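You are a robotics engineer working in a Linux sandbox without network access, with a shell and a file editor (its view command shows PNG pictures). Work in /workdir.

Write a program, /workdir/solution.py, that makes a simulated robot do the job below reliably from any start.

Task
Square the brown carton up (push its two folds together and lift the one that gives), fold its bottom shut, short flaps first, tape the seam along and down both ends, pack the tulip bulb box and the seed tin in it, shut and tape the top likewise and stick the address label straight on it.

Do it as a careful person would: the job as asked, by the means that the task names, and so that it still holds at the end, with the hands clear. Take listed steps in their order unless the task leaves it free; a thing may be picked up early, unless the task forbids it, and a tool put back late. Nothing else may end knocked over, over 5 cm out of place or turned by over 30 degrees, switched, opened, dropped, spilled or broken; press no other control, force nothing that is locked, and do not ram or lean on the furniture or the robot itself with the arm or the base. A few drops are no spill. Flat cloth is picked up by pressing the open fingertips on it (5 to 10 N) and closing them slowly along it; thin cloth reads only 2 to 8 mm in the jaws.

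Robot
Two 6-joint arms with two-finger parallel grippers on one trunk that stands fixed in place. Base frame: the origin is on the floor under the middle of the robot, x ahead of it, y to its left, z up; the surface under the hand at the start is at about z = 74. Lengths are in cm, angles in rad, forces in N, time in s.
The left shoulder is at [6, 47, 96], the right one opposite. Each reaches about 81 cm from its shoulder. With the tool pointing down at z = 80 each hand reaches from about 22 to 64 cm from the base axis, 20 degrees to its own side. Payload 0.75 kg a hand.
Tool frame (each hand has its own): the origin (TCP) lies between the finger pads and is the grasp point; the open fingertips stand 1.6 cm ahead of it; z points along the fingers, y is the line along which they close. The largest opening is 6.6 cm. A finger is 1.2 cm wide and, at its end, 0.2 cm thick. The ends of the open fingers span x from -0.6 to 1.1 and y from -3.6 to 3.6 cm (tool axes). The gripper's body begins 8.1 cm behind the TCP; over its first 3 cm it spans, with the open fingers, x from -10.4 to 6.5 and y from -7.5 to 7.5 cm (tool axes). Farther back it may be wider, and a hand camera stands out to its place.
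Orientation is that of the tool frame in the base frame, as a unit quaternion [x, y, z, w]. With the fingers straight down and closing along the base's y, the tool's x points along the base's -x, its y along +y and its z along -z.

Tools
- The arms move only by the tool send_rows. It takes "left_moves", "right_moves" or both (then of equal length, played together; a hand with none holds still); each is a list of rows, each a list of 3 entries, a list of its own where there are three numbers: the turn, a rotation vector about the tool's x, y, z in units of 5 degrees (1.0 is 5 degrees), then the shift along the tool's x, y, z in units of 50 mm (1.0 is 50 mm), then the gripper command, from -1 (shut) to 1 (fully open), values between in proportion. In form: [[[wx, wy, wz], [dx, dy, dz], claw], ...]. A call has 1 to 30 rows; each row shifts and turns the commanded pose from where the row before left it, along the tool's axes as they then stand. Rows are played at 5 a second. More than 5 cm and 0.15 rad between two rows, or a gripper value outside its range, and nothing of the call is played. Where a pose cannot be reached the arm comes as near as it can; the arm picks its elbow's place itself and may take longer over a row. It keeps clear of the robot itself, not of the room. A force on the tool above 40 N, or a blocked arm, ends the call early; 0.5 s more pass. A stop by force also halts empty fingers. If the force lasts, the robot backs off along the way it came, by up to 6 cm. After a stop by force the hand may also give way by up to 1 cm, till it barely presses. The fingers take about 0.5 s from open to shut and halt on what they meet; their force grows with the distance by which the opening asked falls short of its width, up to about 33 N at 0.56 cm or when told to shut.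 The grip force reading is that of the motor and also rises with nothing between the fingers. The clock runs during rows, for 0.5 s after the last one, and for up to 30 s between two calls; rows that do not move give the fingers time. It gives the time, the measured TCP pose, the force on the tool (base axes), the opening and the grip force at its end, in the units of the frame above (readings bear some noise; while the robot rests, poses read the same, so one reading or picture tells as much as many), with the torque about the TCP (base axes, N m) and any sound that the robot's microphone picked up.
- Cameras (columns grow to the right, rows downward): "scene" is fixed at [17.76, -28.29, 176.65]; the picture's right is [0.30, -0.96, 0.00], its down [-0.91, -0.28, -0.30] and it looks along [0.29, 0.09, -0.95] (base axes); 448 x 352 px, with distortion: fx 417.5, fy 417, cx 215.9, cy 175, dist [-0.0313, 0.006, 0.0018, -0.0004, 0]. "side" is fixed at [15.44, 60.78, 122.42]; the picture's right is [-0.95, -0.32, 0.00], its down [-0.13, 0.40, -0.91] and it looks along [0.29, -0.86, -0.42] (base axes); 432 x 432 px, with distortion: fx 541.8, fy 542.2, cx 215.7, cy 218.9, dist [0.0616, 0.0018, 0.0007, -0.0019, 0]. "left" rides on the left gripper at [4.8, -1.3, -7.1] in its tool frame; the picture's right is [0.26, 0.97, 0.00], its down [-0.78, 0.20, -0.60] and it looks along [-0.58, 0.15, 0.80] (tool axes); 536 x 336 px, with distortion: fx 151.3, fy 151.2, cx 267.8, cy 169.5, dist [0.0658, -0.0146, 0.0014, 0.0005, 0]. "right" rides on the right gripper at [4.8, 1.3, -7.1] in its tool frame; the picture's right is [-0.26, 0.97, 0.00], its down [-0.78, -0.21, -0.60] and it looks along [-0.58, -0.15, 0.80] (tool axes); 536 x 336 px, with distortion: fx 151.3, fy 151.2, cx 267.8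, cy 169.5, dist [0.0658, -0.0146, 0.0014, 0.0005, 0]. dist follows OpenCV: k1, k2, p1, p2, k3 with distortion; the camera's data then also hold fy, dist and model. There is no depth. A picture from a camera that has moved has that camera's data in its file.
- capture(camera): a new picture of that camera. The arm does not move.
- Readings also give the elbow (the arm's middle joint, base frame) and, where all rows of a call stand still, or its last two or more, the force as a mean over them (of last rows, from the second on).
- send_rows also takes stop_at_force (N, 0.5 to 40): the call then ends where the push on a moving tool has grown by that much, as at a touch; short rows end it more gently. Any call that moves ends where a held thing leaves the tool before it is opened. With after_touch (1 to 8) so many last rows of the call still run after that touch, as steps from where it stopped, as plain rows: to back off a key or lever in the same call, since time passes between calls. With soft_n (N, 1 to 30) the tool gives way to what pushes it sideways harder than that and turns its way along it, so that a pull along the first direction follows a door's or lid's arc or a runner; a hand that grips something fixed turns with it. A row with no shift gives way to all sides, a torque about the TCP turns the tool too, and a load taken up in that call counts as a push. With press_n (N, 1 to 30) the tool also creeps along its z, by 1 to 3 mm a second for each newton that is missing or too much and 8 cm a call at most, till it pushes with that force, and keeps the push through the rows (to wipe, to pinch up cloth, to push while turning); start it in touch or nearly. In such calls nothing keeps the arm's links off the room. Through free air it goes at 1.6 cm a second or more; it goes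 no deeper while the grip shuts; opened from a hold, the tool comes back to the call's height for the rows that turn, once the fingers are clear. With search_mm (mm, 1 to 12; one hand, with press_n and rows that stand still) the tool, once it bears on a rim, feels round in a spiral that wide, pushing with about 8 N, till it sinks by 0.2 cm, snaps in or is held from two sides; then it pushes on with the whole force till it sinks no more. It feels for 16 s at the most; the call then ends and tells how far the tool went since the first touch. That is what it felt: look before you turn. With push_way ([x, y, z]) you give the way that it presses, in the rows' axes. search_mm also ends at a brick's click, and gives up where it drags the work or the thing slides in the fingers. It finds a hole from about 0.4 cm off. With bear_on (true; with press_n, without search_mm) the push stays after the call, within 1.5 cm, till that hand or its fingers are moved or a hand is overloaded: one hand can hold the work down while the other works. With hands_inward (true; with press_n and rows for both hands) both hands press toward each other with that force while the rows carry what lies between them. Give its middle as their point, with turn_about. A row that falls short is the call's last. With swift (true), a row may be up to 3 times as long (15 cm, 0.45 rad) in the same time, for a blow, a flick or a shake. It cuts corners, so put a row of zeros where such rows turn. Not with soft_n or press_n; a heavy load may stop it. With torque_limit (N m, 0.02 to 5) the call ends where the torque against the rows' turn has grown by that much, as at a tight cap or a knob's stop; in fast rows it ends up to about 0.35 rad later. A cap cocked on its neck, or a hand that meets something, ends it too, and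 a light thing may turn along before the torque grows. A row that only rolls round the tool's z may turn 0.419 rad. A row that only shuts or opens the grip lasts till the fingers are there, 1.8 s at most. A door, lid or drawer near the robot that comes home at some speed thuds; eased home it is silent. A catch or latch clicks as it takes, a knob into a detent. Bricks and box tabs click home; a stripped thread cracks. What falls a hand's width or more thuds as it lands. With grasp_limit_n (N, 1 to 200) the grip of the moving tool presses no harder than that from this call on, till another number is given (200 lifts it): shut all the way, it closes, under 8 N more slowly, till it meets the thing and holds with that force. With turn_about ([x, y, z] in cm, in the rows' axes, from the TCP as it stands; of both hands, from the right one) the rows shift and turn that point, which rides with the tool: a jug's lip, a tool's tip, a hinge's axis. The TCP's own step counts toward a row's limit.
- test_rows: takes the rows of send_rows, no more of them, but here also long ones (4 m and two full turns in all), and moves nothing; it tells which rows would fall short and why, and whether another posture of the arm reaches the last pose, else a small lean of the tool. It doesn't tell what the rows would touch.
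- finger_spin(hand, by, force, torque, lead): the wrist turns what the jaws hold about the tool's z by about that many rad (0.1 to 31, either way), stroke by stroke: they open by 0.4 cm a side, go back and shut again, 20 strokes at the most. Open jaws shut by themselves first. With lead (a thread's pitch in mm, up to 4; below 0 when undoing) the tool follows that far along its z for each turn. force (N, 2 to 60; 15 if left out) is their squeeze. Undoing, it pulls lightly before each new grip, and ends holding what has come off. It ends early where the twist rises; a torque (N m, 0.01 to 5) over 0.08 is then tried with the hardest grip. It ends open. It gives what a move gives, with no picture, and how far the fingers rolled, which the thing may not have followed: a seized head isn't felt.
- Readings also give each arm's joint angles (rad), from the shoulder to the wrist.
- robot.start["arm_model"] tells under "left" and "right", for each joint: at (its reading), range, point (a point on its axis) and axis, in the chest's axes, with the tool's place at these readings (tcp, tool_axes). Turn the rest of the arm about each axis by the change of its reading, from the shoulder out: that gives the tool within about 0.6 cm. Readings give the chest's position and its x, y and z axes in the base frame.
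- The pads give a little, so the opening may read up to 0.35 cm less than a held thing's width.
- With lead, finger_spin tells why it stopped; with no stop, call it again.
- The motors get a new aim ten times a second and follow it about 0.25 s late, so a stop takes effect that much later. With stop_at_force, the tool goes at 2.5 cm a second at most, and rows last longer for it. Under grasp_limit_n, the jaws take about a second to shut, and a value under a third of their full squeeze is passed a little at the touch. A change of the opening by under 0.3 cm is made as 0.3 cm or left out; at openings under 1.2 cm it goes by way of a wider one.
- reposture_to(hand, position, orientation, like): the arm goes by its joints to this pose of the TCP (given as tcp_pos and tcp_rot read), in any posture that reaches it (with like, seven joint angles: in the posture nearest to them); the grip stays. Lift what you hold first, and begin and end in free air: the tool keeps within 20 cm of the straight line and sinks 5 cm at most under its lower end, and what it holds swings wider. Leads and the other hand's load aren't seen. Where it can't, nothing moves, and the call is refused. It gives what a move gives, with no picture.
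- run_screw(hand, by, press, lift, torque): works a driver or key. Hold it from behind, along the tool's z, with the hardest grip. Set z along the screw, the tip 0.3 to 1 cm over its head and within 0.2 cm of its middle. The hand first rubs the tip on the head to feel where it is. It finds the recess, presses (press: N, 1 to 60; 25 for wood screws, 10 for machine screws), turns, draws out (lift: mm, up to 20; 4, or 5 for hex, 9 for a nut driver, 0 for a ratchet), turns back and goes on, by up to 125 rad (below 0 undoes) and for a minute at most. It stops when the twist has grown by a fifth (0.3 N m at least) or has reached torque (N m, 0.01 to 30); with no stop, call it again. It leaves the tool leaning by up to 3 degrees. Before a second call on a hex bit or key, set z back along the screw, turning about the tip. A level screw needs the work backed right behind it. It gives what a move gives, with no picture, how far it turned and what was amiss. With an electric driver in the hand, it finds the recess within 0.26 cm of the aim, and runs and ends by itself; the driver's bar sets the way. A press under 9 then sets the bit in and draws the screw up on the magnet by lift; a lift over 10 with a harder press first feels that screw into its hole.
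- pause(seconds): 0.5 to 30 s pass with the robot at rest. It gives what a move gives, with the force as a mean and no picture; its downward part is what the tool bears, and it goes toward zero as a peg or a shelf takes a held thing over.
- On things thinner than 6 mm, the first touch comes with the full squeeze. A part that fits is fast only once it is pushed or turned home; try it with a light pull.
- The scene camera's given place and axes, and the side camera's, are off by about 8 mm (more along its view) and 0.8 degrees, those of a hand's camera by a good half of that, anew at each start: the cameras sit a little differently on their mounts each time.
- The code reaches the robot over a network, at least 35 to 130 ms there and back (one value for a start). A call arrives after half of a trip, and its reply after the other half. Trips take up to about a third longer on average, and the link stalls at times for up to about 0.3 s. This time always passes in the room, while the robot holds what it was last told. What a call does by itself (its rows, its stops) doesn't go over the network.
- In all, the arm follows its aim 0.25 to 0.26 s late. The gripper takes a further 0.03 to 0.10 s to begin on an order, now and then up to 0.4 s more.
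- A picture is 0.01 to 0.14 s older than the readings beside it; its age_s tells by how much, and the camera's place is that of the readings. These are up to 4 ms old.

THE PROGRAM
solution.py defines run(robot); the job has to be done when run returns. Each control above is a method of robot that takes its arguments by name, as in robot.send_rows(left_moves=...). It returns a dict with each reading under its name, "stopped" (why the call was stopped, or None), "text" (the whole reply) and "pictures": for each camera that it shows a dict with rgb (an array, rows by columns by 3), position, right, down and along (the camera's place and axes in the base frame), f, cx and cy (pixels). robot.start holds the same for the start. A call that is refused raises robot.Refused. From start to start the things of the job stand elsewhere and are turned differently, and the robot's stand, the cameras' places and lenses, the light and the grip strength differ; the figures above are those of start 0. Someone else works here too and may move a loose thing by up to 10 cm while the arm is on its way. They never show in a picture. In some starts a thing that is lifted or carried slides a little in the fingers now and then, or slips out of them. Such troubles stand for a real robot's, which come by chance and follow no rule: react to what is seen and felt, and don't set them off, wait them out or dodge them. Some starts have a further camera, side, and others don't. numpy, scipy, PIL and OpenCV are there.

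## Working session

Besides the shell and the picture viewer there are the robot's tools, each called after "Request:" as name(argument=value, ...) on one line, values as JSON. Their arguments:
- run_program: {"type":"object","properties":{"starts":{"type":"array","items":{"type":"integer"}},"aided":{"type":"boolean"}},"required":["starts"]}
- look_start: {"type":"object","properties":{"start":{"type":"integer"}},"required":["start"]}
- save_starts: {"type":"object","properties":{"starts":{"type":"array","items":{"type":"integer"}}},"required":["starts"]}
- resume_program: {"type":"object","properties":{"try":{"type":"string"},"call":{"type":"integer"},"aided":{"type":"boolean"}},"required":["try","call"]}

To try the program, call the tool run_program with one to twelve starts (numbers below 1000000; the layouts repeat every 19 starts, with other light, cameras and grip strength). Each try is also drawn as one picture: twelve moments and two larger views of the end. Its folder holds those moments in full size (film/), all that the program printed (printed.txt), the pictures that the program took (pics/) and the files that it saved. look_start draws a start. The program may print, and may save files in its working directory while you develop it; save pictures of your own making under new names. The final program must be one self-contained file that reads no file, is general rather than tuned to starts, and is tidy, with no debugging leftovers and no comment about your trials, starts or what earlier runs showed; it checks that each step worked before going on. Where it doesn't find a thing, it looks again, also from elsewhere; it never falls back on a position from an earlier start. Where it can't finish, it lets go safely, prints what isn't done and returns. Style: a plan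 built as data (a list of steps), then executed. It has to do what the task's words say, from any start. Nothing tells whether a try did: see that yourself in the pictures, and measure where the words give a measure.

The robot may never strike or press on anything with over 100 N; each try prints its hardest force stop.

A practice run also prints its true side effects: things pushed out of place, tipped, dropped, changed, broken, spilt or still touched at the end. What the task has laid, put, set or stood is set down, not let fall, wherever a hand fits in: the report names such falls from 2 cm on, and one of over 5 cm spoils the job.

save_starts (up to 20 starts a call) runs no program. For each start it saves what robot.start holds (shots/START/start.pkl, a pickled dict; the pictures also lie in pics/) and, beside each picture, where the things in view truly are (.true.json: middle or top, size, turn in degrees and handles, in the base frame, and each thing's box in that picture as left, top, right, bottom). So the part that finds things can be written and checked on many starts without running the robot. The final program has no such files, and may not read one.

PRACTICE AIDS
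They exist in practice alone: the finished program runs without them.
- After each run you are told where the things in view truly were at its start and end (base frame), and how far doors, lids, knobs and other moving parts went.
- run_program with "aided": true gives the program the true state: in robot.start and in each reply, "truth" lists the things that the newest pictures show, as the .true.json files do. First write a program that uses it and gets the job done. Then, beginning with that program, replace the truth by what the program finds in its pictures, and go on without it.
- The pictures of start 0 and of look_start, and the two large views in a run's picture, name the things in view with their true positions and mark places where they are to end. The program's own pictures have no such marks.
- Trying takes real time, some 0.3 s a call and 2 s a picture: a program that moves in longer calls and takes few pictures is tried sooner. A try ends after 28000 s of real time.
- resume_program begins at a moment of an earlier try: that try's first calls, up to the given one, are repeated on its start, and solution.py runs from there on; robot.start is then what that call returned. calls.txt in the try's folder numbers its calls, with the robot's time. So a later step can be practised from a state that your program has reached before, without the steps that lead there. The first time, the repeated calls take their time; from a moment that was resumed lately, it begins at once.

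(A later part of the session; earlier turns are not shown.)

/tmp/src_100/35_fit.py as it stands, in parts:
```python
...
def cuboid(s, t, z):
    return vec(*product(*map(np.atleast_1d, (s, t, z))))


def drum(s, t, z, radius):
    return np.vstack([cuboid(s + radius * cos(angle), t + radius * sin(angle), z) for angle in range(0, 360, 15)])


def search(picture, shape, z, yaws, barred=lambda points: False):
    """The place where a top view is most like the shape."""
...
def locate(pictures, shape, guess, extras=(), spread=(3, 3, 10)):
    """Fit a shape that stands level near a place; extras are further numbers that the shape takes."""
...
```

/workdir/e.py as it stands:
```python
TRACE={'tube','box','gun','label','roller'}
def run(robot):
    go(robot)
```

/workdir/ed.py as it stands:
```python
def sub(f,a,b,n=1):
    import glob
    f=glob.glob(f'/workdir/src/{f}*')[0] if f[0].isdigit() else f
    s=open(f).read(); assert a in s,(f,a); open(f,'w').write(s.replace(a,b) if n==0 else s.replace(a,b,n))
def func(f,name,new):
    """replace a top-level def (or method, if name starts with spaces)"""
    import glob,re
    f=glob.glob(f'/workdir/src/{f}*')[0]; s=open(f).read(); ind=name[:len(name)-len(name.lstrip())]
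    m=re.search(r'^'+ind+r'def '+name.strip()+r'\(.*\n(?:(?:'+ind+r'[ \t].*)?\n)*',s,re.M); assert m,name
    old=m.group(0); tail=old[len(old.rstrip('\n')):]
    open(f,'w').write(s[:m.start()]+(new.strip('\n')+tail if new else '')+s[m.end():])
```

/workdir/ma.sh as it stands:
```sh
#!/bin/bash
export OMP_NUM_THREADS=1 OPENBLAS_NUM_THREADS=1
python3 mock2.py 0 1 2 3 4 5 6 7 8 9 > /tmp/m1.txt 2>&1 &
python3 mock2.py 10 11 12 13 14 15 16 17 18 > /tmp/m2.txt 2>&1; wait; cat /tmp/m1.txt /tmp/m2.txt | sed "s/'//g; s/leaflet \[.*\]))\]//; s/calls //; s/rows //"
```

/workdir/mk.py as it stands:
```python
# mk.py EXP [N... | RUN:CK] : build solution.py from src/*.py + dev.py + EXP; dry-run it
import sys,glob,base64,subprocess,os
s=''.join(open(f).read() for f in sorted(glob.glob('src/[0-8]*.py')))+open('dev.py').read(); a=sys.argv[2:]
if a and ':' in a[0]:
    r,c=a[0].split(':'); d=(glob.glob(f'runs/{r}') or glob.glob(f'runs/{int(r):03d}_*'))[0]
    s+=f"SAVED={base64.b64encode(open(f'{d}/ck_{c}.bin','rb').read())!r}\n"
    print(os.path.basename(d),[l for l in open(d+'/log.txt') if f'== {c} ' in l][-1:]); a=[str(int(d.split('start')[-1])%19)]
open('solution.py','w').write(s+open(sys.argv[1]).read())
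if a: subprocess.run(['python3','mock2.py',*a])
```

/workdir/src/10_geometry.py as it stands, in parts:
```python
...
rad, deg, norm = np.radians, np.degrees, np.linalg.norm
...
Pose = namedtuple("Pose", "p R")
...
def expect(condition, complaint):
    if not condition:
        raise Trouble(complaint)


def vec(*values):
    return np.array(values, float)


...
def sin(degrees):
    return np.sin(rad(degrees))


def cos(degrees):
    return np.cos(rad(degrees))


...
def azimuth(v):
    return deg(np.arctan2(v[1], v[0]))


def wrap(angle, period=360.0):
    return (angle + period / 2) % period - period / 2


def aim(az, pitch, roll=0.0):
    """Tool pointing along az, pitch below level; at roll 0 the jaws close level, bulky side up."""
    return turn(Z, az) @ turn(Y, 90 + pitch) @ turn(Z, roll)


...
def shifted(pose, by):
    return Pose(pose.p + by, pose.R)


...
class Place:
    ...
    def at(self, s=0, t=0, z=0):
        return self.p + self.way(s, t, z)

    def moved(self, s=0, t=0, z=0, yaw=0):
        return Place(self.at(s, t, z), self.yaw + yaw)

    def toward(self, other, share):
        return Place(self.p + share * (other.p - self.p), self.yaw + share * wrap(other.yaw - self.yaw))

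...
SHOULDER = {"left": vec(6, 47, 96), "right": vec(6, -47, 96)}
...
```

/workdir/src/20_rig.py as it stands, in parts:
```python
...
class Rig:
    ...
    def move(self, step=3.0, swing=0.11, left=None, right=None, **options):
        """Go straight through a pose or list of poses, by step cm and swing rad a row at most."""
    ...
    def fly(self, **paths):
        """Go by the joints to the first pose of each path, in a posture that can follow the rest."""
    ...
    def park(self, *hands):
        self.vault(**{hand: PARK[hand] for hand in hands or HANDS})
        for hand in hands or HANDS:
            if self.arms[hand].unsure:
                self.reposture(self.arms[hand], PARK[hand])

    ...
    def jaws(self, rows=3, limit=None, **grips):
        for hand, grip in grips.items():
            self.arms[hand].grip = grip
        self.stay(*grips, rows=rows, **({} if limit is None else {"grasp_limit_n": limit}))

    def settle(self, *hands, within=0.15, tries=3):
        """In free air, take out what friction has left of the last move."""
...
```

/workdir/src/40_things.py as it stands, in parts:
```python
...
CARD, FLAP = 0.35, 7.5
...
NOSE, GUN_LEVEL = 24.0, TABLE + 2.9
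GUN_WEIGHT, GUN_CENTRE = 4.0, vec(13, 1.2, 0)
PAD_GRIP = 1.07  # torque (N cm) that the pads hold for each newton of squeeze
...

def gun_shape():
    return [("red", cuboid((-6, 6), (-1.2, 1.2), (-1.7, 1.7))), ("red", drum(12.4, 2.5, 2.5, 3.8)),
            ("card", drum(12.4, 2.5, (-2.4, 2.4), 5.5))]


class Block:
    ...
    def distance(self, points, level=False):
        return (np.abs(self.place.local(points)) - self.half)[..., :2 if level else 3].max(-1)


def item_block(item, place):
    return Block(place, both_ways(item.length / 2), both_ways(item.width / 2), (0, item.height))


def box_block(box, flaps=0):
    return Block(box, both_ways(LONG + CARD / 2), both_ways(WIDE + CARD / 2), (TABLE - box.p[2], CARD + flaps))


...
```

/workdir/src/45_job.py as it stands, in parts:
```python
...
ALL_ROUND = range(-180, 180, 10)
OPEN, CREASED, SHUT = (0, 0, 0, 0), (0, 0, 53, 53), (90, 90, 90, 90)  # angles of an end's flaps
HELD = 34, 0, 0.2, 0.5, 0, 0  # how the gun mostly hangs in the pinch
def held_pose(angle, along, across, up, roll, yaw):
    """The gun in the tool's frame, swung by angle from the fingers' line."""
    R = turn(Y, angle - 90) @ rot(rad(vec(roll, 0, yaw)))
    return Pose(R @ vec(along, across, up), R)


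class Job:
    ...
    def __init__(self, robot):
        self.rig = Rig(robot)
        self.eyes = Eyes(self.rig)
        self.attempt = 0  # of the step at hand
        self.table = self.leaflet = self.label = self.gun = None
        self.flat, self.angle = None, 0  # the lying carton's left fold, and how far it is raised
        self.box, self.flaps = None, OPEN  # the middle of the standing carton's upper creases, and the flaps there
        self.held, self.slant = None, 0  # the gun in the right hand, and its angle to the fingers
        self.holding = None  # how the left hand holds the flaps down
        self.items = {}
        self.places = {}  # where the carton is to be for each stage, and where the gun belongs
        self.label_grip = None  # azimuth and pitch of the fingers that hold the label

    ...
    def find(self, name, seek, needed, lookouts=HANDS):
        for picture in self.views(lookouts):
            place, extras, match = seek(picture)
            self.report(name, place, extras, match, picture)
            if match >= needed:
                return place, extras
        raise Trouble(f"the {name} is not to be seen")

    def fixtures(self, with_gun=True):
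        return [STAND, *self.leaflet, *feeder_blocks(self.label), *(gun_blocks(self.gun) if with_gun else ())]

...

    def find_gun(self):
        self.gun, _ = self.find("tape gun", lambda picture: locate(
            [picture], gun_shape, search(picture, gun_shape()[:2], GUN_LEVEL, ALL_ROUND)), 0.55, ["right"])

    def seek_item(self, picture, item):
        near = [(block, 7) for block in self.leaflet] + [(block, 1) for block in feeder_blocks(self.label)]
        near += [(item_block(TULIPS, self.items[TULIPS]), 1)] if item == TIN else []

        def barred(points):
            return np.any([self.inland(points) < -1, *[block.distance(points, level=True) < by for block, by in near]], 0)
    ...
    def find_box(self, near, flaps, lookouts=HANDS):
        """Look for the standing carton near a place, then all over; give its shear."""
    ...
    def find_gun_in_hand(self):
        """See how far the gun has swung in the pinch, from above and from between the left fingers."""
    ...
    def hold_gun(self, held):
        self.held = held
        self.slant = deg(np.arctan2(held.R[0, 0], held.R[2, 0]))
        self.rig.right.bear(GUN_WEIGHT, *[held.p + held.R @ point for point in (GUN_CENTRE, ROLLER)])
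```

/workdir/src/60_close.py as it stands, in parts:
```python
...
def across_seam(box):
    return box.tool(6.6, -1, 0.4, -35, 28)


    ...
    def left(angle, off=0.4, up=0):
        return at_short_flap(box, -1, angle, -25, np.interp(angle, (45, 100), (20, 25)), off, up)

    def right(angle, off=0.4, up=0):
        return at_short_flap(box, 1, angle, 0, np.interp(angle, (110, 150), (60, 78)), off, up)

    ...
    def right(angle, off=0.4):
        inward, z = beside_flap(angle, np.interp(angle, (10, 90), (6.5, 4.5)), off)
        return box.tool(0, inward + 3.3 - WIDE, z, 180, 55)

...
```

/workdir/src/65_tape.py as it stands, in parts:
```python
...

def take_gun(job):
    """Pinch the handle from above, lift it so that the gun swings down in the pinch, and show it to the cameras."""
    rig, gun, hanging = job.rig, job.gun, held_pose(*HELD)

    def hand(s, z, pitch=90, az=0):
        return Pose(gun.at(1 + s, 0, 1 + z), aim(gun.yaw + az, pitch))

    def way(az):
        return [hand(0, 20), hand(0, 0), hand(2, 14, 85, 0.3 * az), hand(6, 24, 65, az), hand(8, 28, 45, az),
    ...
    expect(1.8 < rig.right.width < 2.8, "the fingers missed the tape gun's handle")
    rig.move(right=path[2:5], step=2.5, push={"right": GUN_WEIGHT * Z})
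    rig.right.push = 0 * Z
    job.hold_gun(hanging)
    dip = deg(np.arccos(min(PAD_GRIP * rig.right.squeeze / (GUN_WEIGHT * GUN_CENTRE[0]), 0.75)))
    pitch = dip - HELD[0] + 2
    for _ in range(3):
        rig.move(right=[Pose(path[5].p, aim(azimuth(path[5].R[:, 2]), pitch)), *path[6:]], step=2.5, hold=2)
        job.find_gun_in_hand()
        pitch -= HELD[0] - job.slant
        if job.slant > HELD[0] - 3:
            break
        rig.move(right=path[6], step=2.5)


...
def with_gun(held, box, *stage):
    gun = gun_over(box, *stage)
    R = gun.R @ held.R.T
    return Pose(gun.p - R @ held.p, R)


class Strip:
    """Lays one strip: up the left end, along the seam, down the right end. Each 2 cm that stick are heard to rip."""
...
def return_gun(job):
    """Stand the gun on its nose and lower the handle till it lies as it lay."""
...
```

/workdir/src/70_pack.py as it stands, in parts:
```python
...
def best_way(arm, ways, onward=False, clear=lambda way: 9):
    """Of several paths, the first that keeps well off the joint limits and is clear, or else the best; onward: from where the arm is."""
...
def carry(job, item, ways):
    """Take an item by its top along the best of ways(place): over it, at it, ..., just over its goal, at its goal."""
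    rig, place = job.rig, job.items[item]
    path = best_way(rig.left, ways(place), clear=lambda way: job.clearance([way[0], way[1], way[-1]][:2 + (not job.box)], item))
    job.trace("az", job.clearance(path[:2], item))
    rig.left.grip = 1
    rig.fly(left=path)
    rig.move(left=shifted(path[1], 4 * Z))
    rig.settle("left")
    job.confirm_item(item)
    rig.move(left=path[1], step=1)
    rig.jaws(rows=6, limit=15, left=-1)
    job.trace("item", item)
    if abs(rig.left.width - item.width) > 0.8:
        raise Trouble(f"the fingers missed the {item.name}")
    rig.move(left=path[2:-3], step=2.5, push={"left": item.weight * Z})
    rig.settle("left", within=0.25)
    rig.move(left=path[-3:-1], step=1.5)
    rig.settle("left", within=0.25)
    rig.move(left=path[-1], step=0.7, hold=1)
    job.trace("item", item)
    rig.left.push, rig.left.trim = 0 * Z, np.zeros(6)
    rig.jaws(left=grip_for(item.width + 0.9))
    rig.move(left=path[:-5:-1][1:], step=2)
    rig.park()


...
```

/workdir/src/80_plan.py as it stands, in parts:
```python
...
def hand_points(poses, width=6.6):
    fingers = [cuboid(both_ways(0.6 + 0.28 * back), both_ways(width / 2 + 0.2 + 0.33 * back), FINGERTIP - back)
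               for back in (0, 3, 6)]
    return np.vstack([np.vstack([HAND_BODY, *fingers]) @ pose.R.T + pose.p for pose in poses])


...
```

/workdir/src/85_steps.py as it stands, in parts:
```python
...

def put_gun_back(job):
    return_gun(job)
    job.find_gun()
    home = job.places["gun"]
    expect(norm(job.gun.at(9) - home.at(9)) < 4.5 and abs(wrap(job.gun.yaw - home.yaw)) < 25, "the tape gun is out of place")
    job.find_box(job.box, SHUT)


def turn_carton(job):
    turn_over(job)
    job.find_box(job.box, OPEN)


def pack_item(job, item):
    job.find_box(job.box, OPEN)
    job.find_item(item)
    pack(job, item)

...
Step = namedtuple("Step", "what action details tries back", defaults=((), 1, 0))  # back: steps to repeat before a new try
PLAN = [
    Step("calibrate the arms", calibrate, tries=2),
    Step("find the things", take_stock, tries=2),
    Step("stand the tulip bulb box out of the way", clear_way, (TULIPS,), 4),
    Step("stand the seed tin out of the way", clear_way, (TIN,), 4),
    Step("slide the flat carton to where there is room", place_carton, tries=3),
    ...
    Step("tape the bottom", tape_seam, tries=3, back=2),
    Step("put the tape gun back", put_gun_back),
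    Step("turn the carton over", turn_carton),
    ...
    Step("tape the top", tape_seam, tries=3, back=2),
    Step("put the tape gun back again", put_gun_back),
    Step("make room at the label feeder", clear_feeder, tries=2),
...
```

View /workdir/v/a.png

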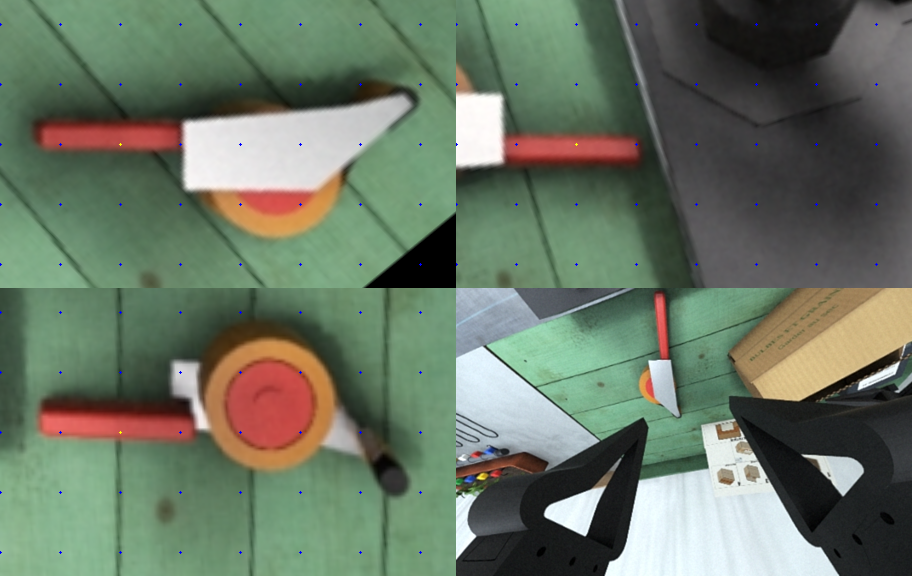

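```bash
cd /workdir && cat > /tmp/p2.py <<'E'
import sys; sys.path.insert(0,'/workdir')
from ed import *
func('40','gun_shape','''
def gun_shape(side=1):
    """The lying gun, with its roll up (side 1) or with its side plate up (side -1)."""
    plate = vec((5, -1.4, -2.8), (24.1, -3.9, -2.8), (24.2, -3, -2.8), (16, 4.3, -2.8), (5, 4.3, -2.8))
    parts = [("red", cuboid((-6, 5.5 + side / 2), (-1.2, 1.2), (-1.7, 1.7))),
             ("red", drum(12.4, 2.5, 2.5, 3.8)) if side > 0 else ("pale", plate), ("card", drum(12.4, 2.5, (-2.4, 2.4), 5.5))]
    return [(shade, corners * (1, side, side)) for shade, corners in parts]
''')
func('45','    find_gun','''
    def find_gun(self):
        def seek(picture):
            found = [(locate([picture], lambda: gun_shape(side), search(picture, gun_shape(side)[:2], GUN_LEVEL, ALL_ROUND)), side)
                     for side in (1, -1)]
            return max(((place, [side], match) for (place, _, match), side in found), key=lambda found: found[2])

        self.gun, (self.gun_side,) = self.find("tape gun", seek, 0.5, ["right"])
''')
sub('45','''        self.held, self.slant = None, 0''','''        self.gun_side = 1  # -1 where the gun has fallen on its other side
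        self.held, self.slant = None, 0''')
func('45','    clearance','''
    def clearance(self, points, aim_at=None):
        """The gap between points and all things but the one that is aimed at."""
        blocks = self.fixtures(aim_at is not self.gun)
        blocks += [item_block(item, place) for item, place in self.items.items() if item is not aim_at]
        blocks += [box_block(self.box, FLAP * (self.flaps != SHUT))] if self.box else []
        return min(block.distance(points).min() for block in blocks)
''')
sub('70','job.clearance([way[0], way[1], way[-1]][:2 + (not job.box)], item))','job.clearance(hand_points(way[:2] + way[-1:] * (not job.box)), item))')
sub('70','job.clearance(path[:2], item)','job.clearance(hand_points(path[:2]), item)')
func('65','take_gun','''
def lifting_way(job, dip):
    """The way onto the gun's handle, up, round to where the gun points outward, and to the carton's right end."""
    gun, home, hanging = job.gun, job.places["gun"], held_pose(*HELD)
    facing, outward = gun.yaw + 90 - 90 * job.gun_side, azimuth(home.p - SHOULDER["right"])

    def way(lean, up, off, long_way):
        by = wrap(outward + off - facing)
        by -= long_way * np.copysign(360, by)
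        lifting = [Pose(gun.at(1 + s, 0, 1 + z), aim(facing, pitch)) for s, z, pitch in ((0, 20, 90 - lean), (0, 0, 90 - lean), (2, 14, 85 - lean))]
        turning = [Pose(gun.moved(6).toward(home.moved(7), share).at(z=up), aim(facing + share * by, 70 - abs(lean) / 2))
                   for share in np.linspace(0, 1, 7)]
        return [*lifting, *turning, Pose(home.at(10, 0, 33), aim(outward + off, 15)),
                *[with_gun(hanging, job.box, *stage) for stage in ((22, 4, -15, -6), (18, 3, -10, -6))]]

    def clear(way):
        noses = [pose.p + far * (job.gun_side * cos(dip) * np.cross(pose.R[:, 1], Z) - sin(dip) * Z)
                 for pose, far in product(way[4:-3], (14, NOSE))]
        return min(job.clearance(hand_points(way[:3]), gun) + 1, job.clearance(vec(*noses), gun) - 3)

    return best_way(job.rig.right, (way(*how) for how in product((0, 25, -25), (31, 26), (45, 60, 30), (0, 1))), clear=clear)


def take_gun(job):
    """Pinch the handle from above, lift it so that the gun swings down in the pinch, and show it to the cameras."""
    rig, path = job.rig, lifting_way(job, 52)
    rig.right.grip = 1
    rig.fly(right=path)
    rig.move(right=shifted(path[1], 3 * Z))
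    rig.settle("right")
    rig.move(right=path[1], step=1)
    rig.jaws(rows=5, limit=200, right=-1)
    expect(1.8 < rig.right.width < 2.8, "the fingers missed the tape gun's handle")
    rig.move(right=path[2:-3], step=2.5, push={"right": GUN_WEIGHT * Z})
    rig.right.push = 0 * Z
    job.hold_gun(held_pose(*HELD))
    dip = deg(np.arccos(min(PAD_GRIP * rig.right.squeeze / (GUN_WEIGHT * GUN_CENTRE[0]), 0.75)))
    pitch = dip - HELD[0]
    for _ in range(3):
        rig.move(right=[Pose(path[-3].p, aim(azimuth(path[-3].R[:, 2]), pitch)), *path[-2:]], step=2.5, hold=2)
        job.find_gun_in_hand()
        pitch -= 0.5 * (HELD[0] - job.slant)
        if job.slant > HELD[0] - 3:
            break
        rig.move(right=path[-2], step=2.5)
''')
func('85','put_gun_back','''
def put_gun_back(job):
    def at_home():
        job.find_gun()
        return job.gun_side > 0 and norm(job.gun.at(9) - home.at(9)) < 4 and abs(wrap(job.gun.yaw - home.yaw)) < 25

    home = job.places["gun"]
    if not job.held and not at_home():
        job.rig.left.grip = 1
        job.rig.fly(left=shifted(across_seam(job.box), 3 * Z))
        take_gun(job)
        job.rig.park("left")
    if job.held:
        return_gun(job)
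    expect(at_home(), "the tape gun is out of place")
    job.find_box(job.box, SHUT)
''')
sub('85','Step("put the tape gun back", put_gun_back)','Step("put the tape gun back", put_gun_back, tries=4)')
sub('85','Step("put the tape gun back again", put_gun_back)','Step("put the tape gun back again", put_gun_back, tries=4)')
E
python3 /tmp/p2.py && python3 mk.py e.py && time ./ma.sh
```

```text
0 435 3132 15s {7.stand_carton r stand: 0.5}
1 420 3028 16s {7.stand_carton r stand: 0.6, 25.take_label l box: 0.2}
2 421 2945 16s {25.take_label l box: 0.1}
3 421 3016 16s {7.stand_carton r stand: 0.5}
4 406 2925 16s {7.stand_carton r stand: 0.5, 14.go r gun: 0.4}
5 435 3106 15s {}
6 421 2983 16s {7.stand_carton r stand: 0.3}
7 421 3027 16s {}
8 421 2992 17s {7.stand_carton r stand: 0.5, 25.take_label l stand: -0.0}
9 407 2957 17s {7.stand_carton r stand: 0.6}
10 422 3046 15s {25.take_label l stand: 0.2}
11 436 3130 17s {2.carry l feeder: -0.1, 14.go l stand: 0.7}
12 420 2979 17s {}
13 428 2983 17s {6.overbend_carton l room6: 0.01, 10.shift_hold l room1: 0.01, 10.shift_hold l room2: 0.01, 12.shift_hold l room2: 0.01, 12.shift_hold l room1: 0.01, 17.shift_carton l stand: 0.7, 20.shift_hold l room1: 0.01, 22.shift_hold l room1: 0.01, 22.tape_seam l room1: 0.01}
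14 421 3051 15s {7.stand_carton r stand: 0.3}
15 419 3077 16s {}
16 406 2959 16s {14.go l stand: 0.6, 14.turn_over l stand: 0.6}
17 403 2935 17s {6.overbend_carton l feeder: 0.1, 14.go l feeder: -0.1, 14.turn_over l feeder: 0.0, 25.take_label l stand: -1.4} Trouble with stick the label on: the left hand cannot reach [38. -5. 97.] GAVE UP at 25
18 422 3085 17s {}
real	2m40.780s
user	5m4.624s
sys	0m0.754s
```

Request:
run_program(starts=[20,21,22,23,26,29,30,31,32,33,34,35], aided=true)

```text
start 20: the program ran to its end; ended at 485 s after 286 calls; force stops 1, the hardest at 40 N; side effects: none; picture: runs/102_start20/film.png
truly, at the start (base frame, cm): brown carton middle [45.0, -22.0, 74.2], turned -90.0 degrees; tulip bulb box middle [40.5, -3.3, 77.5], turned -2.0 degrees; brown carton inside top [40.5, -22.0, 81.8], turned -90.0 degrees; seed tin middle [47.4, 8.4, 77.7], turned -31.0 degrees; address label middle [59.0, 1.5, 81.5], turned -90.0 degrees; brown carton left bottom flap middle [36.5, -19.0, 74.8], turned to 0.0 degrees (shut 90.0, open 0.0); brown carton front bottom flap middle [36.1, -22.0, 74.2], turned to 0.0 degrees (shut 90.0, open 0.0); brown carton left wall middle [45.0, -19.0, 74.8], turned to 2.0 degrees (shut 90.0, open 0.0); brown carton back bottom flap middle [36.1, -37.0, 75.1], turned to 0.0 degrees (shut 90.0, open 0.0); label feeder middle [61.6, 1.5, 77.7], turned -90.0 degrees; brown carton back wall middle [45.0, -37.0, 75.1], turned to 178.0 degrees (shut 90.0, open 0.0); brown carton right bottom flap middle [36.5, -40.0, 74.4], turned to -0.0 degrees (shut 90.0, open 0.0); brown carton left top flap middle [53.5, -19.0, 74.8], turned to 0.0 degrees (shut 90.0, open 0.0); brown carton front top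 flap middle [53.9, -22.0, 74.2], turned to 0.0 degrees (shut 90.0, open 0.0); brown carton right wall middle [45.0, -40.0, 74.4], turned to 2.0 degrees (shut 90.0, open 0.0); brown carton back top flap middle [53.9, -37.0, 75.1], turned to 0.0 degrees (shut 90.0, open 0.0)
truly, at the end (base frame, cm): brown carton middle [30.8, -16.3, 74.2], turned -72.0 degrees; tulip bulb box middle [45.3, 24.2, 77.5], turned -2.0 degrees; brown carton inside top [26.5, -17.7, 81.8], turned -72.0 degrees; seed tin middle [49.5, 14.5, 77.7], turned -30.0 degrees; address label middle [59.0, 1.5, 81.5], turned -90.0 degrees; brown carton back bottom flap middle [22.5, -19.5, 89.1], turned to 6.6 degrees (shut 90.0, open 0.0); brown carton right bottom flap middle [28.0, -24.7, 82.0], turned to 80.6 degrees (shut 90.0, open 0.0); brown carton right wall middle [34.2, -26.6, 81.9], turned to 88.3 degrees (shut 90.0, open 0.0)
truly, parts that move: brown carton left bottom flap turns from 90 (shut) to 0 (open) degrees: 0 at the start, 0 to 93.7 on the way, 54.3 at the end; brown carton front bottom flap turns from 90 (shut) to 0 (open) degrees: 0 at the start, 0 to 1.1 on the way, 1.1 at the end; brown carton left wall turns from 90 (shut) to 0 (open) degrees: 2 at the start, 2 to 135 on the way, 88.3 at the end; brown carton back bottom flap turns from 90 (shut) to 0 (open) degrees: 0 at the start, -6.4 to 23.7 on the way, 6.6 at the end; brown carton back wall turns from 90 (shut) to 0 (open) degrees: 178 at the start, 45 to 178 on the way, 91.7 at the end; brown carton right bottom flap turns from 90 (shut) to 0 (open) degrees: -0 at the start, -0 to 141.4 on the way, 80.6 at the end; brown carton left top flap turns from 90 (shut) to 0 (open) degrees: 0 at the start, 0 to 0 on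 the way, -0 at the end; brown carton front top flap turns from 90 (shut) to 0 (open) degrees: 0 at the start, 0 to 7.1 on the way, 1.2 at the end
Trouble with 'fold the bottom's far long flap': stopped in row 3 (left hand): the force on the tool passed its limit at 40 N (the readings are from after the stop); the commanded pose is now the measured one
Trouble with 'fold the bottom's far long flap': the left hand cannot work at [ 35.  -6. 105.]
Trouble with 'fold the bottom's far long flap': the left hand cannot work at [ 32.  -8. 105.]
GAVE UP at 9

start 21: the program ran to its end; ended at 459 s after 279 calls; force stops 0; side effects: order carton back bottom is still touched; order carton front bottom is still touched; picture: runs/102_start21/film.png
truly, at the start (base frame, cm): brown carton middle [38.5, -20.2, 74.2], turned -79.0 degrees; tulip bulb box middle [35.2, -0.4, 77.5], turned 172.0 degrees; brown carton inside top [34.1, -21.0, 81.8], turned -79.0 degrees; seed tin middle [40.1, 13.6, 77.7], turned 23.0 degrees; address label middle [47.0, 0.7, 81.5], turned -97.0 degrees; brown carton left wall middle [38.0, -17.2, 74.8], turned to 2.0 degrees (shut 90.0, open 0.0); label feeder middle [49.6, 0.4, 77.7], turned -97.0 degrees; brown carton left bottom flap middle [29.6, -18.8, 74.8], turned to 0.0 degrees (shut 90.0, open 0.0); brown carton front bottom flap middle [29.8, -21.8, 74.2], turned to 0.0 degrees (shut 90.0, open 0.0); brown carton back wall middle [41.3, -34.9, 75.1], turned to 178.0 degrees (shut 90.0, open 0.0); brown carton left top flap middle [46.3, -15.7, 74.8], turned to 0.0 degrees (shut 90.0, open 0.0); brown carton front top flap middle [47.2, -18.6, 74.2], turned to 0.0 degrees (shut 90.0, open 0.0); brown carton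 back bottom flap middle [32.5, -36.6, 75.1], turned to 0.0 degrees (shut 90.0, open 0.0); brown carton back top flap middle [50.0, -33.3, 75.1], turned to 0.0 degrees (shut 90.0, open 0.0); brown carton right bottom flap middle [33.5, -39.5, 74.4], turned to -0.0 degrees (shut 90.0, open 0.0); red tape gun middle [39.4, -52.8, 76.9], turned -2.0 degrees
truly, at the end (base frame, cm): brown carton middle [26.7, -16.0, 86.6], turned -67.0 degrees; tulip bulb box middle [43.7, 26.2, 77.5], turned 171.0 degrees; brown carton inside top [33.7, -13.0, 91.1], turned -67.0 degrees; seed tin middle [45.4, 16.1, 77.7], turned 23.0 degrees; address label middle [47.0, 0.7, 81.5], turned -97.0 degrees; brown carton right bottom flap middle [36.4, -19.3, 91.3], turned to 90.0 degrees (shut 90.0, open 0.0); brown carton front bottom flap middle [30.2, -14.5, 91.7], turned to 90.3 degrees (shut 90.0, open 0.0); brown carton back bottom flap middle [37.3, -11.4, 91.7], turned to 90.3 degrees (shut 90.0, open 0.0); brown carton right wall middle [37.9, -22.8, 86.6], turned to 90.3 degrees (shut 90.0, open 0.0); brown carton back wall middle [40.8, -9.9, 86.6], turned to 89.7 degrees (shut 90.0, open 0.0); brown carton left bottom flap middle [31.1, -6.6, 91.3], turned to 90.0 degrees (shut 90.0, open 0.0); brown carton right top flap middle [37.9, -22.8, 78.2], turned to -0.0 degrees (shut 90.0, open 0.0); brown carton left wall middle [29.6, -3.1, 86.6], turned to 90.3 degrees (shut 90.0, open 0.0); brown carton front top flap middle [26.8, -15.9, 77.8], turned to 1.7 degrees (shut 90.0, open 0.0); brown carton back top flap middle [40.8, -9.9, 77.8], turned to -0.4 degrees (shut 90.0, open 0.0); brown carton left top flap middle [29.6, -3.2, 78.2], turned to 1.3 degrees (shut 90.0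, open 0.0)
truly, parts that move: brown carton left wall turns from 90 (shut) to 0 (open) degrees: 2 at the start, 2 to 135 on the way, 90.3 at the end; brown carton left bottom flap turns from 90 (shut) to 0 (open) degrees: 0 at the start, 0 to 91.7 on the way, 90 at the end; brown carton front bottom flap turns from 90 (shut) to 0 (open) degrees: 0 at the start, -1.5 to 90.3 on the way, 90.3 at the end; brown carton back wall turns from 90 (shut) to 0 (open) degrees: 178 at the start, 45 to 178 on the way, 89.7 at the end; brown carton left top flap turns from 90 (shut) to 0 (open) degrees: 0 at the start, 0 to 9.1 on the way, 1.3 at the end; brown carton front top flap turns from 90 (shut) to 0 (open) degrees: 0 at the start, 0 to 5.8 on the way, 1.7 at the end; brown carton back bottom flap turns from 90 (shut) to 0 (open) degrees: 0 at the start, -11 to 90.3 on the way, 90.3 at the end; brown carton back top flap turns from 90 (shut) to 0 (open) degrees: 0 at the start, -4.4 to 1.5 on the way, -0.4 at the end
Trouble with 'slide the flat carton to where there is room': the flat carton did not come along
CRASH PicklingError("Can't pickle <function across_seam at 0x7f3ba999ede0>: import of module '<run_path>' failed")

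start 22: the program ran to its end; ended at 502 s after 301 calls; force stops 0; side effects: order carton back bottom is still touched; order carton front bottom is still touched; picture: runs/102_start22/film.png
truly, at the start (base frame, cm): tulip bulb box middle [36.4, 3.7, 77.5], turned 53.0 degrees; brown carton inside top [44.4, -15.0, 81.8], turned -101.0 degrees; seed tin middle [31.9, 22.2, 77.7], turned -168.0 degrees; address label middle [52.2, 4.2, 81.5], turned -99.0 degrees; brown carton back bottom flap middle [37.1, -28.8, 75.1], turned to 0.0 degrees (shut 90.0, open 0.0); brown carton front bottom flap middle [40.0, -14.1, 74.2], turned to 0.0 degrees (shut 90.0, open 0.0); brown carton left bottom flap middle [41.0, -11.3, 74.8], turned to 0.0 degrees (shut 90.0, open 0.0); brown carton right bottom flap middle [36.9, -31.9, 74.4], turned to -0.0 degrees (shut 90.0, open 0.0); brown carton back wall middle [45.8, -30.6, 75.1], turned to 178.0 degrees (shut 90.0, open 0.0); brown carton left wall middle [49.3, -12.9, 74.8], turned to 2.0 degrees (shut 90.0, open 0.0); label feeder middle [54.7, 3.8, 77.7], turned -99.0 degrees; brown carton back top flap middle [54.5, -32.3, 75.1], turned to 0.0 degrees (shut 90.0, open 0.0); brown carton left top flap middle [57.7, -14.6, 74.8], turned to 0.0 degrees (shut 90.0, open 0.0); brown carton front top flap middle [57.5, -17.6, 74.2], turned to 0.0 degrees (shut 90.0, open 0.0); red tape gun middle [43.9, -51.2, 76.9], turned 16.0 degrees
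truly, at the end (base frame, cm): brown carton middle [29.7, -15.6, 86.6], turned -60.0 degrees; tulip bulb box middle [51.7, 21.6, 77.5], turned 53.0 degrees; brown carton inside top [36.3, -11.7, 91.1], turned -60.0 degrees; seed tin middle [31.9, 29.7, 77.7], turned -168.0 degrees; address label middle [52.2, 4.2, 81.5], turned -99.0 degrees; brown carton right bottom flap middle [40.0, -17.8, 91.3], turned to 90.0 degrees (shut 90.0, open 0.0); brown carton back bottom flap middle [39.9, -10.2, 91.7], turned to 90.3 degrees (shut 90.0, open 0.0); brown carton front bottom flap middle [33.0, -13.6, 91.7], turned to 90.3 degrees (shut 90.0, open 0.0); brown carton back wall middle [43.2, -8.3, 86.6], turned to 92.1 degrees (shut 90.0, open 0.0); brown carton left bottom flap middle [32.9, -6.1, 91.3], turned to 90.0 degrees (shut 90.0, open 0.0); brown carton right top flap middle [41.8, -21.2, 78.1], turned to 0.1 degrees (shut 90.0, open 0.0); brown carton left wall middle [31.1, -2.7, 86.6], turned to 87.9 degrees (shut 90.0, open 0.0); brown carton front top flap middle [29.9, -15.5, 77.8], turned to 3.1 degrees (shut 90.0, open 0.0); brown carton back top flap middle [43.3, -8.3, 77.8], turned to -0.6 degrees (shut 90.0, open 0.0); brown carton left top flap middle [31.1, -2.7, 78.1], turned to 0.1 degrees (shut 90.0, open 0.0); label feeder middle [54.7, 3.8, 77.7], turned -99.0 degrees
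truly, parts that move: brown carton back bottom flap turns from 90 (shut) to 0 (open) degrees: 0 at the start, -5.9 to 90.4 on the way, 90.3 at the end; brown carton front bottom flap turns from 90 (shut) to 0 (open) degrees: 0 at the start, 0 to 90.3 on the way, 90.3 at the end; brown carton left bottom flap turns from 90 (shut) to 0 (open) degrees: 0 at the start, 0 to 94.3 on the way, 90 at the end; brown carton right bottom flap turns from 90 (shut) to 0 (open) degrees: -0 at the start, -0 to 131 on the way, 90 at the end; brown carton back wall turns from 90 (shut) to 0 (open) degrees: 178 at the start, 45 to 178 on the way, 92.1 at the end; brown carton left wall turns from 90 (shut) to 0 (open) degrees: 2 at the start, 2 to 135 on the way, 87.9 at the end; brown carton back top flap turns from 90 (shut) to 0 (open) degrees: 0 at the start, -0.8 to 1.1 on the way, -0.6 at the end; brown carton left top flap turns from 90 (shut) to 0 (open) degrees: 0 at the start, 0 to 0.2 on the way, 0.1 at the end
Trouble with 'stand the tulip bulb box out of the way': the tulip bulb box has been moved
Trouble with 'push the folds together and lift one': stopped in row 6 (right hand): the arm was blocked; the commanded pose is now the measured one
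CRASH PicklingError("Can't pickle <function across_seam at 0x7f85f2deede0>: import of module '<run_path>' failed")

start 23: the program ran to its end; ended at 407 s after 251 calls; force stops 0; side effects: order carton back bottom is still touched; order carton front bottom is still touched; picture: runs/102_start23/film.png
truly, at the start (base frame, cm): brown carton middle [36.9, -9.4, 74.2], turned -96.0 degrees; tulip bulb box middle [34.3, 11.4, 77.5], turned -30.0 degrees; brown carton inside top [32.4, -8.9, 81.8], turned -96.0 degrees; seed tin middle [30.4, 23.0, 77.7], turned 141.0 degrees; address label middle [55.1, 17.2, 81.5], turned -88.0 degrees; brown carton left wall middle [37.2, -6.4, 74.8], turned to 2.0 degrees (shut 90.0, open 0.0); brown carton back wall middle [35.3, -24.3, 75.1], turned to 178.0 degrees (shut 90.0, open 0.0); brown carton front top flap middle [45.7, -10.3, 74.2], turned to 0.0 degrees (shut 90.0, open 0.0); brown carton left top flap middle [45.6, -7.3, 74.8], turned to 0.0 degrees (shut 90.0, open 0.0); brown carton back top flap middle [44.1, -25.2, 75.1], turned to 0.0 degrees (shut 90.0, open 0.0); brown carton front bottom flap middle [28.0, -8.4, 74.2], turned to 0.0 degrees (shut 90.0, open 0.0); brown carton left bottom flap middle [28.8, -5.5, 74.8], turned to 0.0 degrees (shut 90.0, open 0.0); brown carton back bottom flap middle [26.4, -23.3, 75.1], turned to 0.0 degrees (shut 90.0, open 0.0); label feeder middle [57.7, 17.3, 77.7], turned -88.0 degrees; red tape gun middle [47.1, -46.5, 76.9], turned 25.0 degrees; leaflet middle [78.5, -23.9, 87.3], turned -94.0 degrees
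truly, at the end (base frame, cm): brown carton middle [30.2, -15.4, 86.6], turned -59.0 degrees; tulip bulb box middle [43.7, 32.4, 77.5], turned -31.0 degrees; brown carton inside top [36.8, -11.4, 91.1], turned -59.0 degrees; seed tin middle [29.3, 30.2, 77.7], turned 142.0 degrees; address label middle [55.1, 17.2, 81.5], turned -88.0 degrees; brown carton right bottom flap middle [40.5, -17.4, 91.3], turned to 90.0 degrees (shut 90.0, open 0.0); brown carton front bottom flap middle [33.5, -13.4, 91.7], turned to 90.3 degrees (shut 90.0, open 0.0); brown carton back bottom flap middle [40.3, -9.7, 91.7], turned to 90.3 degrees (shut 90.0, open 0.0); brown carton right wall middle [42.4, -20.7, 86.6], turned to 88.4 degrees (shut 90.0, open 0.0); brown carton back wall middle [43.5, -7.8, 86.6], turned to 91.6 degrees (shut 90.0, open 0.0); brown carton left bottom flap middle [33.2, -5.7, 91.3], turned to 90.0 degrees (shut 90.0, open 0.0); brown carton right top flap middle [42.4, -20.7, 78.1], turned to 0.0 degrees (shut 90.0, open 0.0); brown carton left wall middle [31.4, -2.4, 86.6], turned to 88.4 degrees (shut 90.0, open 0.0); brown carton front top flap middle [30.4, -15.2, 77.8], turned to 3.6 degrees (shut 90.0, open 0.0); brown carton back top flap middle [43.6, -7.7, 77.8], turned to -1.0 degrees (shut 90.0, open 0.0); brown carton left top flap middle [31.4, -2.4, 78.1], turned to -0.0 degrees (shut 90.0, open 0.0)
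truly, parts that move: brown carton left wall turns from 90 (shut) to 0 (open) degrees: 2 at the start, 2 to 135 on the way, 88.4 at the end; brown carton back wall turns from 90 (shut) to 0 (open) degrees: 178 at the start, 45 to 178 on the way, 91.6 at the end; brown carton front top flap turns from 90 (shut) to 0 (open) degrees: 0 at the start, 0 to 4.6 on the way, 3.6 at the end; brown carton left top flap turns from 90 (shut) to 0 (open) degrees: 0 at the start, 0 to 0 on the way, -0 at the end; brown carton back top flap turns from 90 (shut) to 0 (open) degrees: 0 at the start, -1.9 to 0.7 on the way, -1 at the end; brown carton front bottom flap turns from 90 (shut) to 0 (open) degrees: 0 at the start, 0 to 90.3 on the way, 90.3 at the end; brown carton left bottom flap turns from 90 (shut) to 0 (open) degrees: 0 at the start, 0 to 91.9 on the way, 90 at the end; brown carton back bottom flap turns from 90 (shut) to 0 (open) degrees: 0 at the start, -6.1 to 90.4 on the way, 90.3 at the end
CRASH PicklingError("Can't pickle <function across_seam at 0x7f4d200dade0>: import of module '<run_path>' failed")

start 26: the program ran to its end; ended at 477 s after 281 calls; force stops 0; side effects: order carton back bottom is still touched; order carton front bottom is still touched; picture: runs/102_start26/film.png
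truly, at the start (base frame, cm): brown carton middle [35.8, -10.6, 74.2], turned -88.0 degrees; tulip bulb box middle [29.3, 10.2, 77.5], turned 1.0 degrees; brown carton inside top [31.4, -10.7, 81.8], turned -88.0 degrees; seed tin middle [27.2, 18.5, 77.7], turned -98.0 degrees; address label middle [48.2, 11.5, 81.5], turned -112.0 degrees; label feeder middle [50.6, 10.5, 77.7], turned -112.0 degrees; brown carton left wall middle [35.7, -7.6, 74.8], turned to 2.0 degrees (shut 90.0, open 0.0); brown carton left bottom flap middle [27.2, -7.9, 74.8], turned to 0.0 degrees (shut 90.0, open 0.0); brown carton front bottom flap middle [26.9, -10.9, 74.2], turned to 0.0 degrees (shut 90.0, open 0.0); brown carton left top flap middle [44.2, -7.2, 74.8], turned to 0.0 degrees (shut 90.0, open 0.0); brown carton back wall middle [36.4, -25.6, 75.1], turned to 178.0 degrees (shut 90.0, open 0.0); brown carton front top flap middle [44.7, -10.2, 74.2], turned to 0.0 degrees (shut 90.0, open 0.0); brown carton back bottom flap middle [27.5, -25.9, 75.1], turned to 0.0 degrees (shut 90.0, open 0.0); brown carton back top flap middle [45.3, -25.2, 75.1], turned to 0.0 degrees (shut 90.0, open 0.0); leaflet middle [71.6, -12.0, 87.3], turned -90.0 degrees
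truly, at the end (base frame, cm): brown carton middle [29.7, -16.0, 86.6], turned -59.0 degrees; tulip bulb box middle [49.8, 26.0, 77.5], turned 1.0 degrees; brown carton inside top [36.3, -12.0, 91.1], turned -59.0 degrees; seed tin middle [35.9, 30.0, 77.7], turned -99.0 degrees; address label middle [48.2, 11.5, 81.5], turned -112.0 degrees; brown carton right bottom flap middle [40.1, -18.1, 91.3], turned to 90.0 degrees (shut 90.0, open 0.0); brown carton front bottom flap middle [33.0, -14.0, 91.7], turned to 90.3 degrees (shut 90.0, open 0.0); brown carton back bottom flap middle [39.9, -10.5, 91.7], turned to 90.3 degrees (shut 90.0, open 0.0); brown carton right wall middle [42.0, -21.4, 86.6], turned to 87.9 degrees (shut 90.0, open 0.0); brown carton back wall middle [43.1, -8.5, 86.6], turned to 92.1 degrees (shut 90.0, open 0.0); brown carton left bottom flap middle [32.8, -6.5, 91.3], turned to 90.0 degrees (shut 90.0, open 0.0); brown carton right top flap middle [42.0, -21.4, 78.1], turned to 0.0 degrees (shut 90.0, open 0.0); brown carton left wall middle [30.9, -3.1, 86.6], turned to 87.9 degrees (shut 90.0, open 0.0); brown carton front top flap middle [29.9, -15.9, 77.8], turned to 3.4 degrees (shut 90.0, open 0.0); brown carton back top flap middle [43.2, -8.5, 77.8], turned to -0.3 degrees (shut 90.0, open 0.0); brown carton left top flap middle [31.0, -3.2, 78.1], turned to 1.2 degrees (shut 90.0, open 0.0)
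truly, parts that move: brown carton left wall turns from 90 (shut) to 0 (open) degrees: 2 at the start, 2 to 135 on the way, 87.9 at the end; brown carton left bottom flap turns from 90 (shut) to 0 (open) degrees: 0 at the start, 0 to 93.7 on the way, 90 at the end; brown carton front bottom flap turns from 90 (shut) to 0 (open) degrees: 0 at the start, -0.5 to 90.3 on the way, 90.3 at the end; brown carton left top flap turns from 90 (shut) to 0 (open) degrees: 0 at the start, 0 to 5.9 on the way, 1.2 at the end; brown carton back wall turns from 90 (shut) to 0 (open) degrees: 178 at the start, 45 to 178 on the way, 92.1 at the end; brown carton front top flap turns from 90 (shut) to 0 (open) degrees: 0 at the start, 0 to 4.4 on the way, 3.4 at the end; brown carton back bottom flap turns from 90 (shut) to 0 (open) degrees: 0 at the start, -6.4 to 90.4 on the way, 90.3 at the end; brown carton back top flap turns from 90 (shut) to 0 (open) degrees: 0 at the start, -1.3 to 0.9 on the way, -0.3 at the end
Trouble with 'slide the flat carton to where there is room': the flat carton did not come along
CRASH PicklingError("Can't pickle <function across_seam at 0x7f4deffb2de0>: import of module '<run_path>' failed")

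start 29: the program ran to its end; ended at 522 s after 307 calls; force stops 0; side effects: none; picture: runs/102_start29/film.png
truly, at the start (base frame, cm): brown carton middle [30.9, -13.8, 74.2], turned -74.0 degrees; tulip bulb box middle [30.0, 10.5, 77.5], turned 23.0 degrees; brown carton inside top [26.6, -15.1, 81.8], turned -74.0 degrees; seed tin middle [35.3, 21.9, 77.7], turned -112.0 degrees; address label middle [49.9, 14.2, 81.5], turned -83.0 degrees; label feeder middle [52.5, 14.5, 77.7], turned -83.0 degrees; brown carton left wall middle [30.1, -10.9, 74.8], turned to 2.0 degrees (shut 90.0, open 0.0); brown carton left top flap middle [38.3, -8.6, 74.8], turned to 0.0 degrees (shut 90.0, open 0.0); brown carton left bottom flap middle [21.9, -13.3, 74.8], turned to 0.0 degrees (shut 90.0, open 0.0); brown carton front top flap middle [39.5, -11.4, 74.2], turned to 0.0 degrees (shut 90.0, open 0.0); brown carton front bottom flap middle [22.4, -16.3, 74.2], turned to 0.0 degrees (shut 90.0, open 0.0); brown carton back wall middle [35.0, -28.3, 75.1], turned to 178.0 degrees (shut 90.0, open 0.0); brown carton back top flap middle [43.6, -25.8, 75.1], turned to 0.0 degrees (shut 90.0, open 0.0); brown carton back bottom flap middle [26.5, -30.7, 75.1], turned to 0.0 degrees (shut 90.0, open 0.0)
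truly, at the end (base frame, cm): brown carton middle [39.8, -16.7, 86.6], turned -65.0 degrees; tulip bulb box middle [28.2, 30.1, 77.5], turned -157.0 degrees; brown carton inside top [46.8, -13.4, 91.1], turned -65.0 degrees; seed tin middle [43.9, 28.0, 77.7], turned -112.0 degrees; address label middle [49.9, 14.2, 81.5], turned -83.0 degrees; red tape gun middle [39.8, -49.7, 76.9], turned 9.0 degrees
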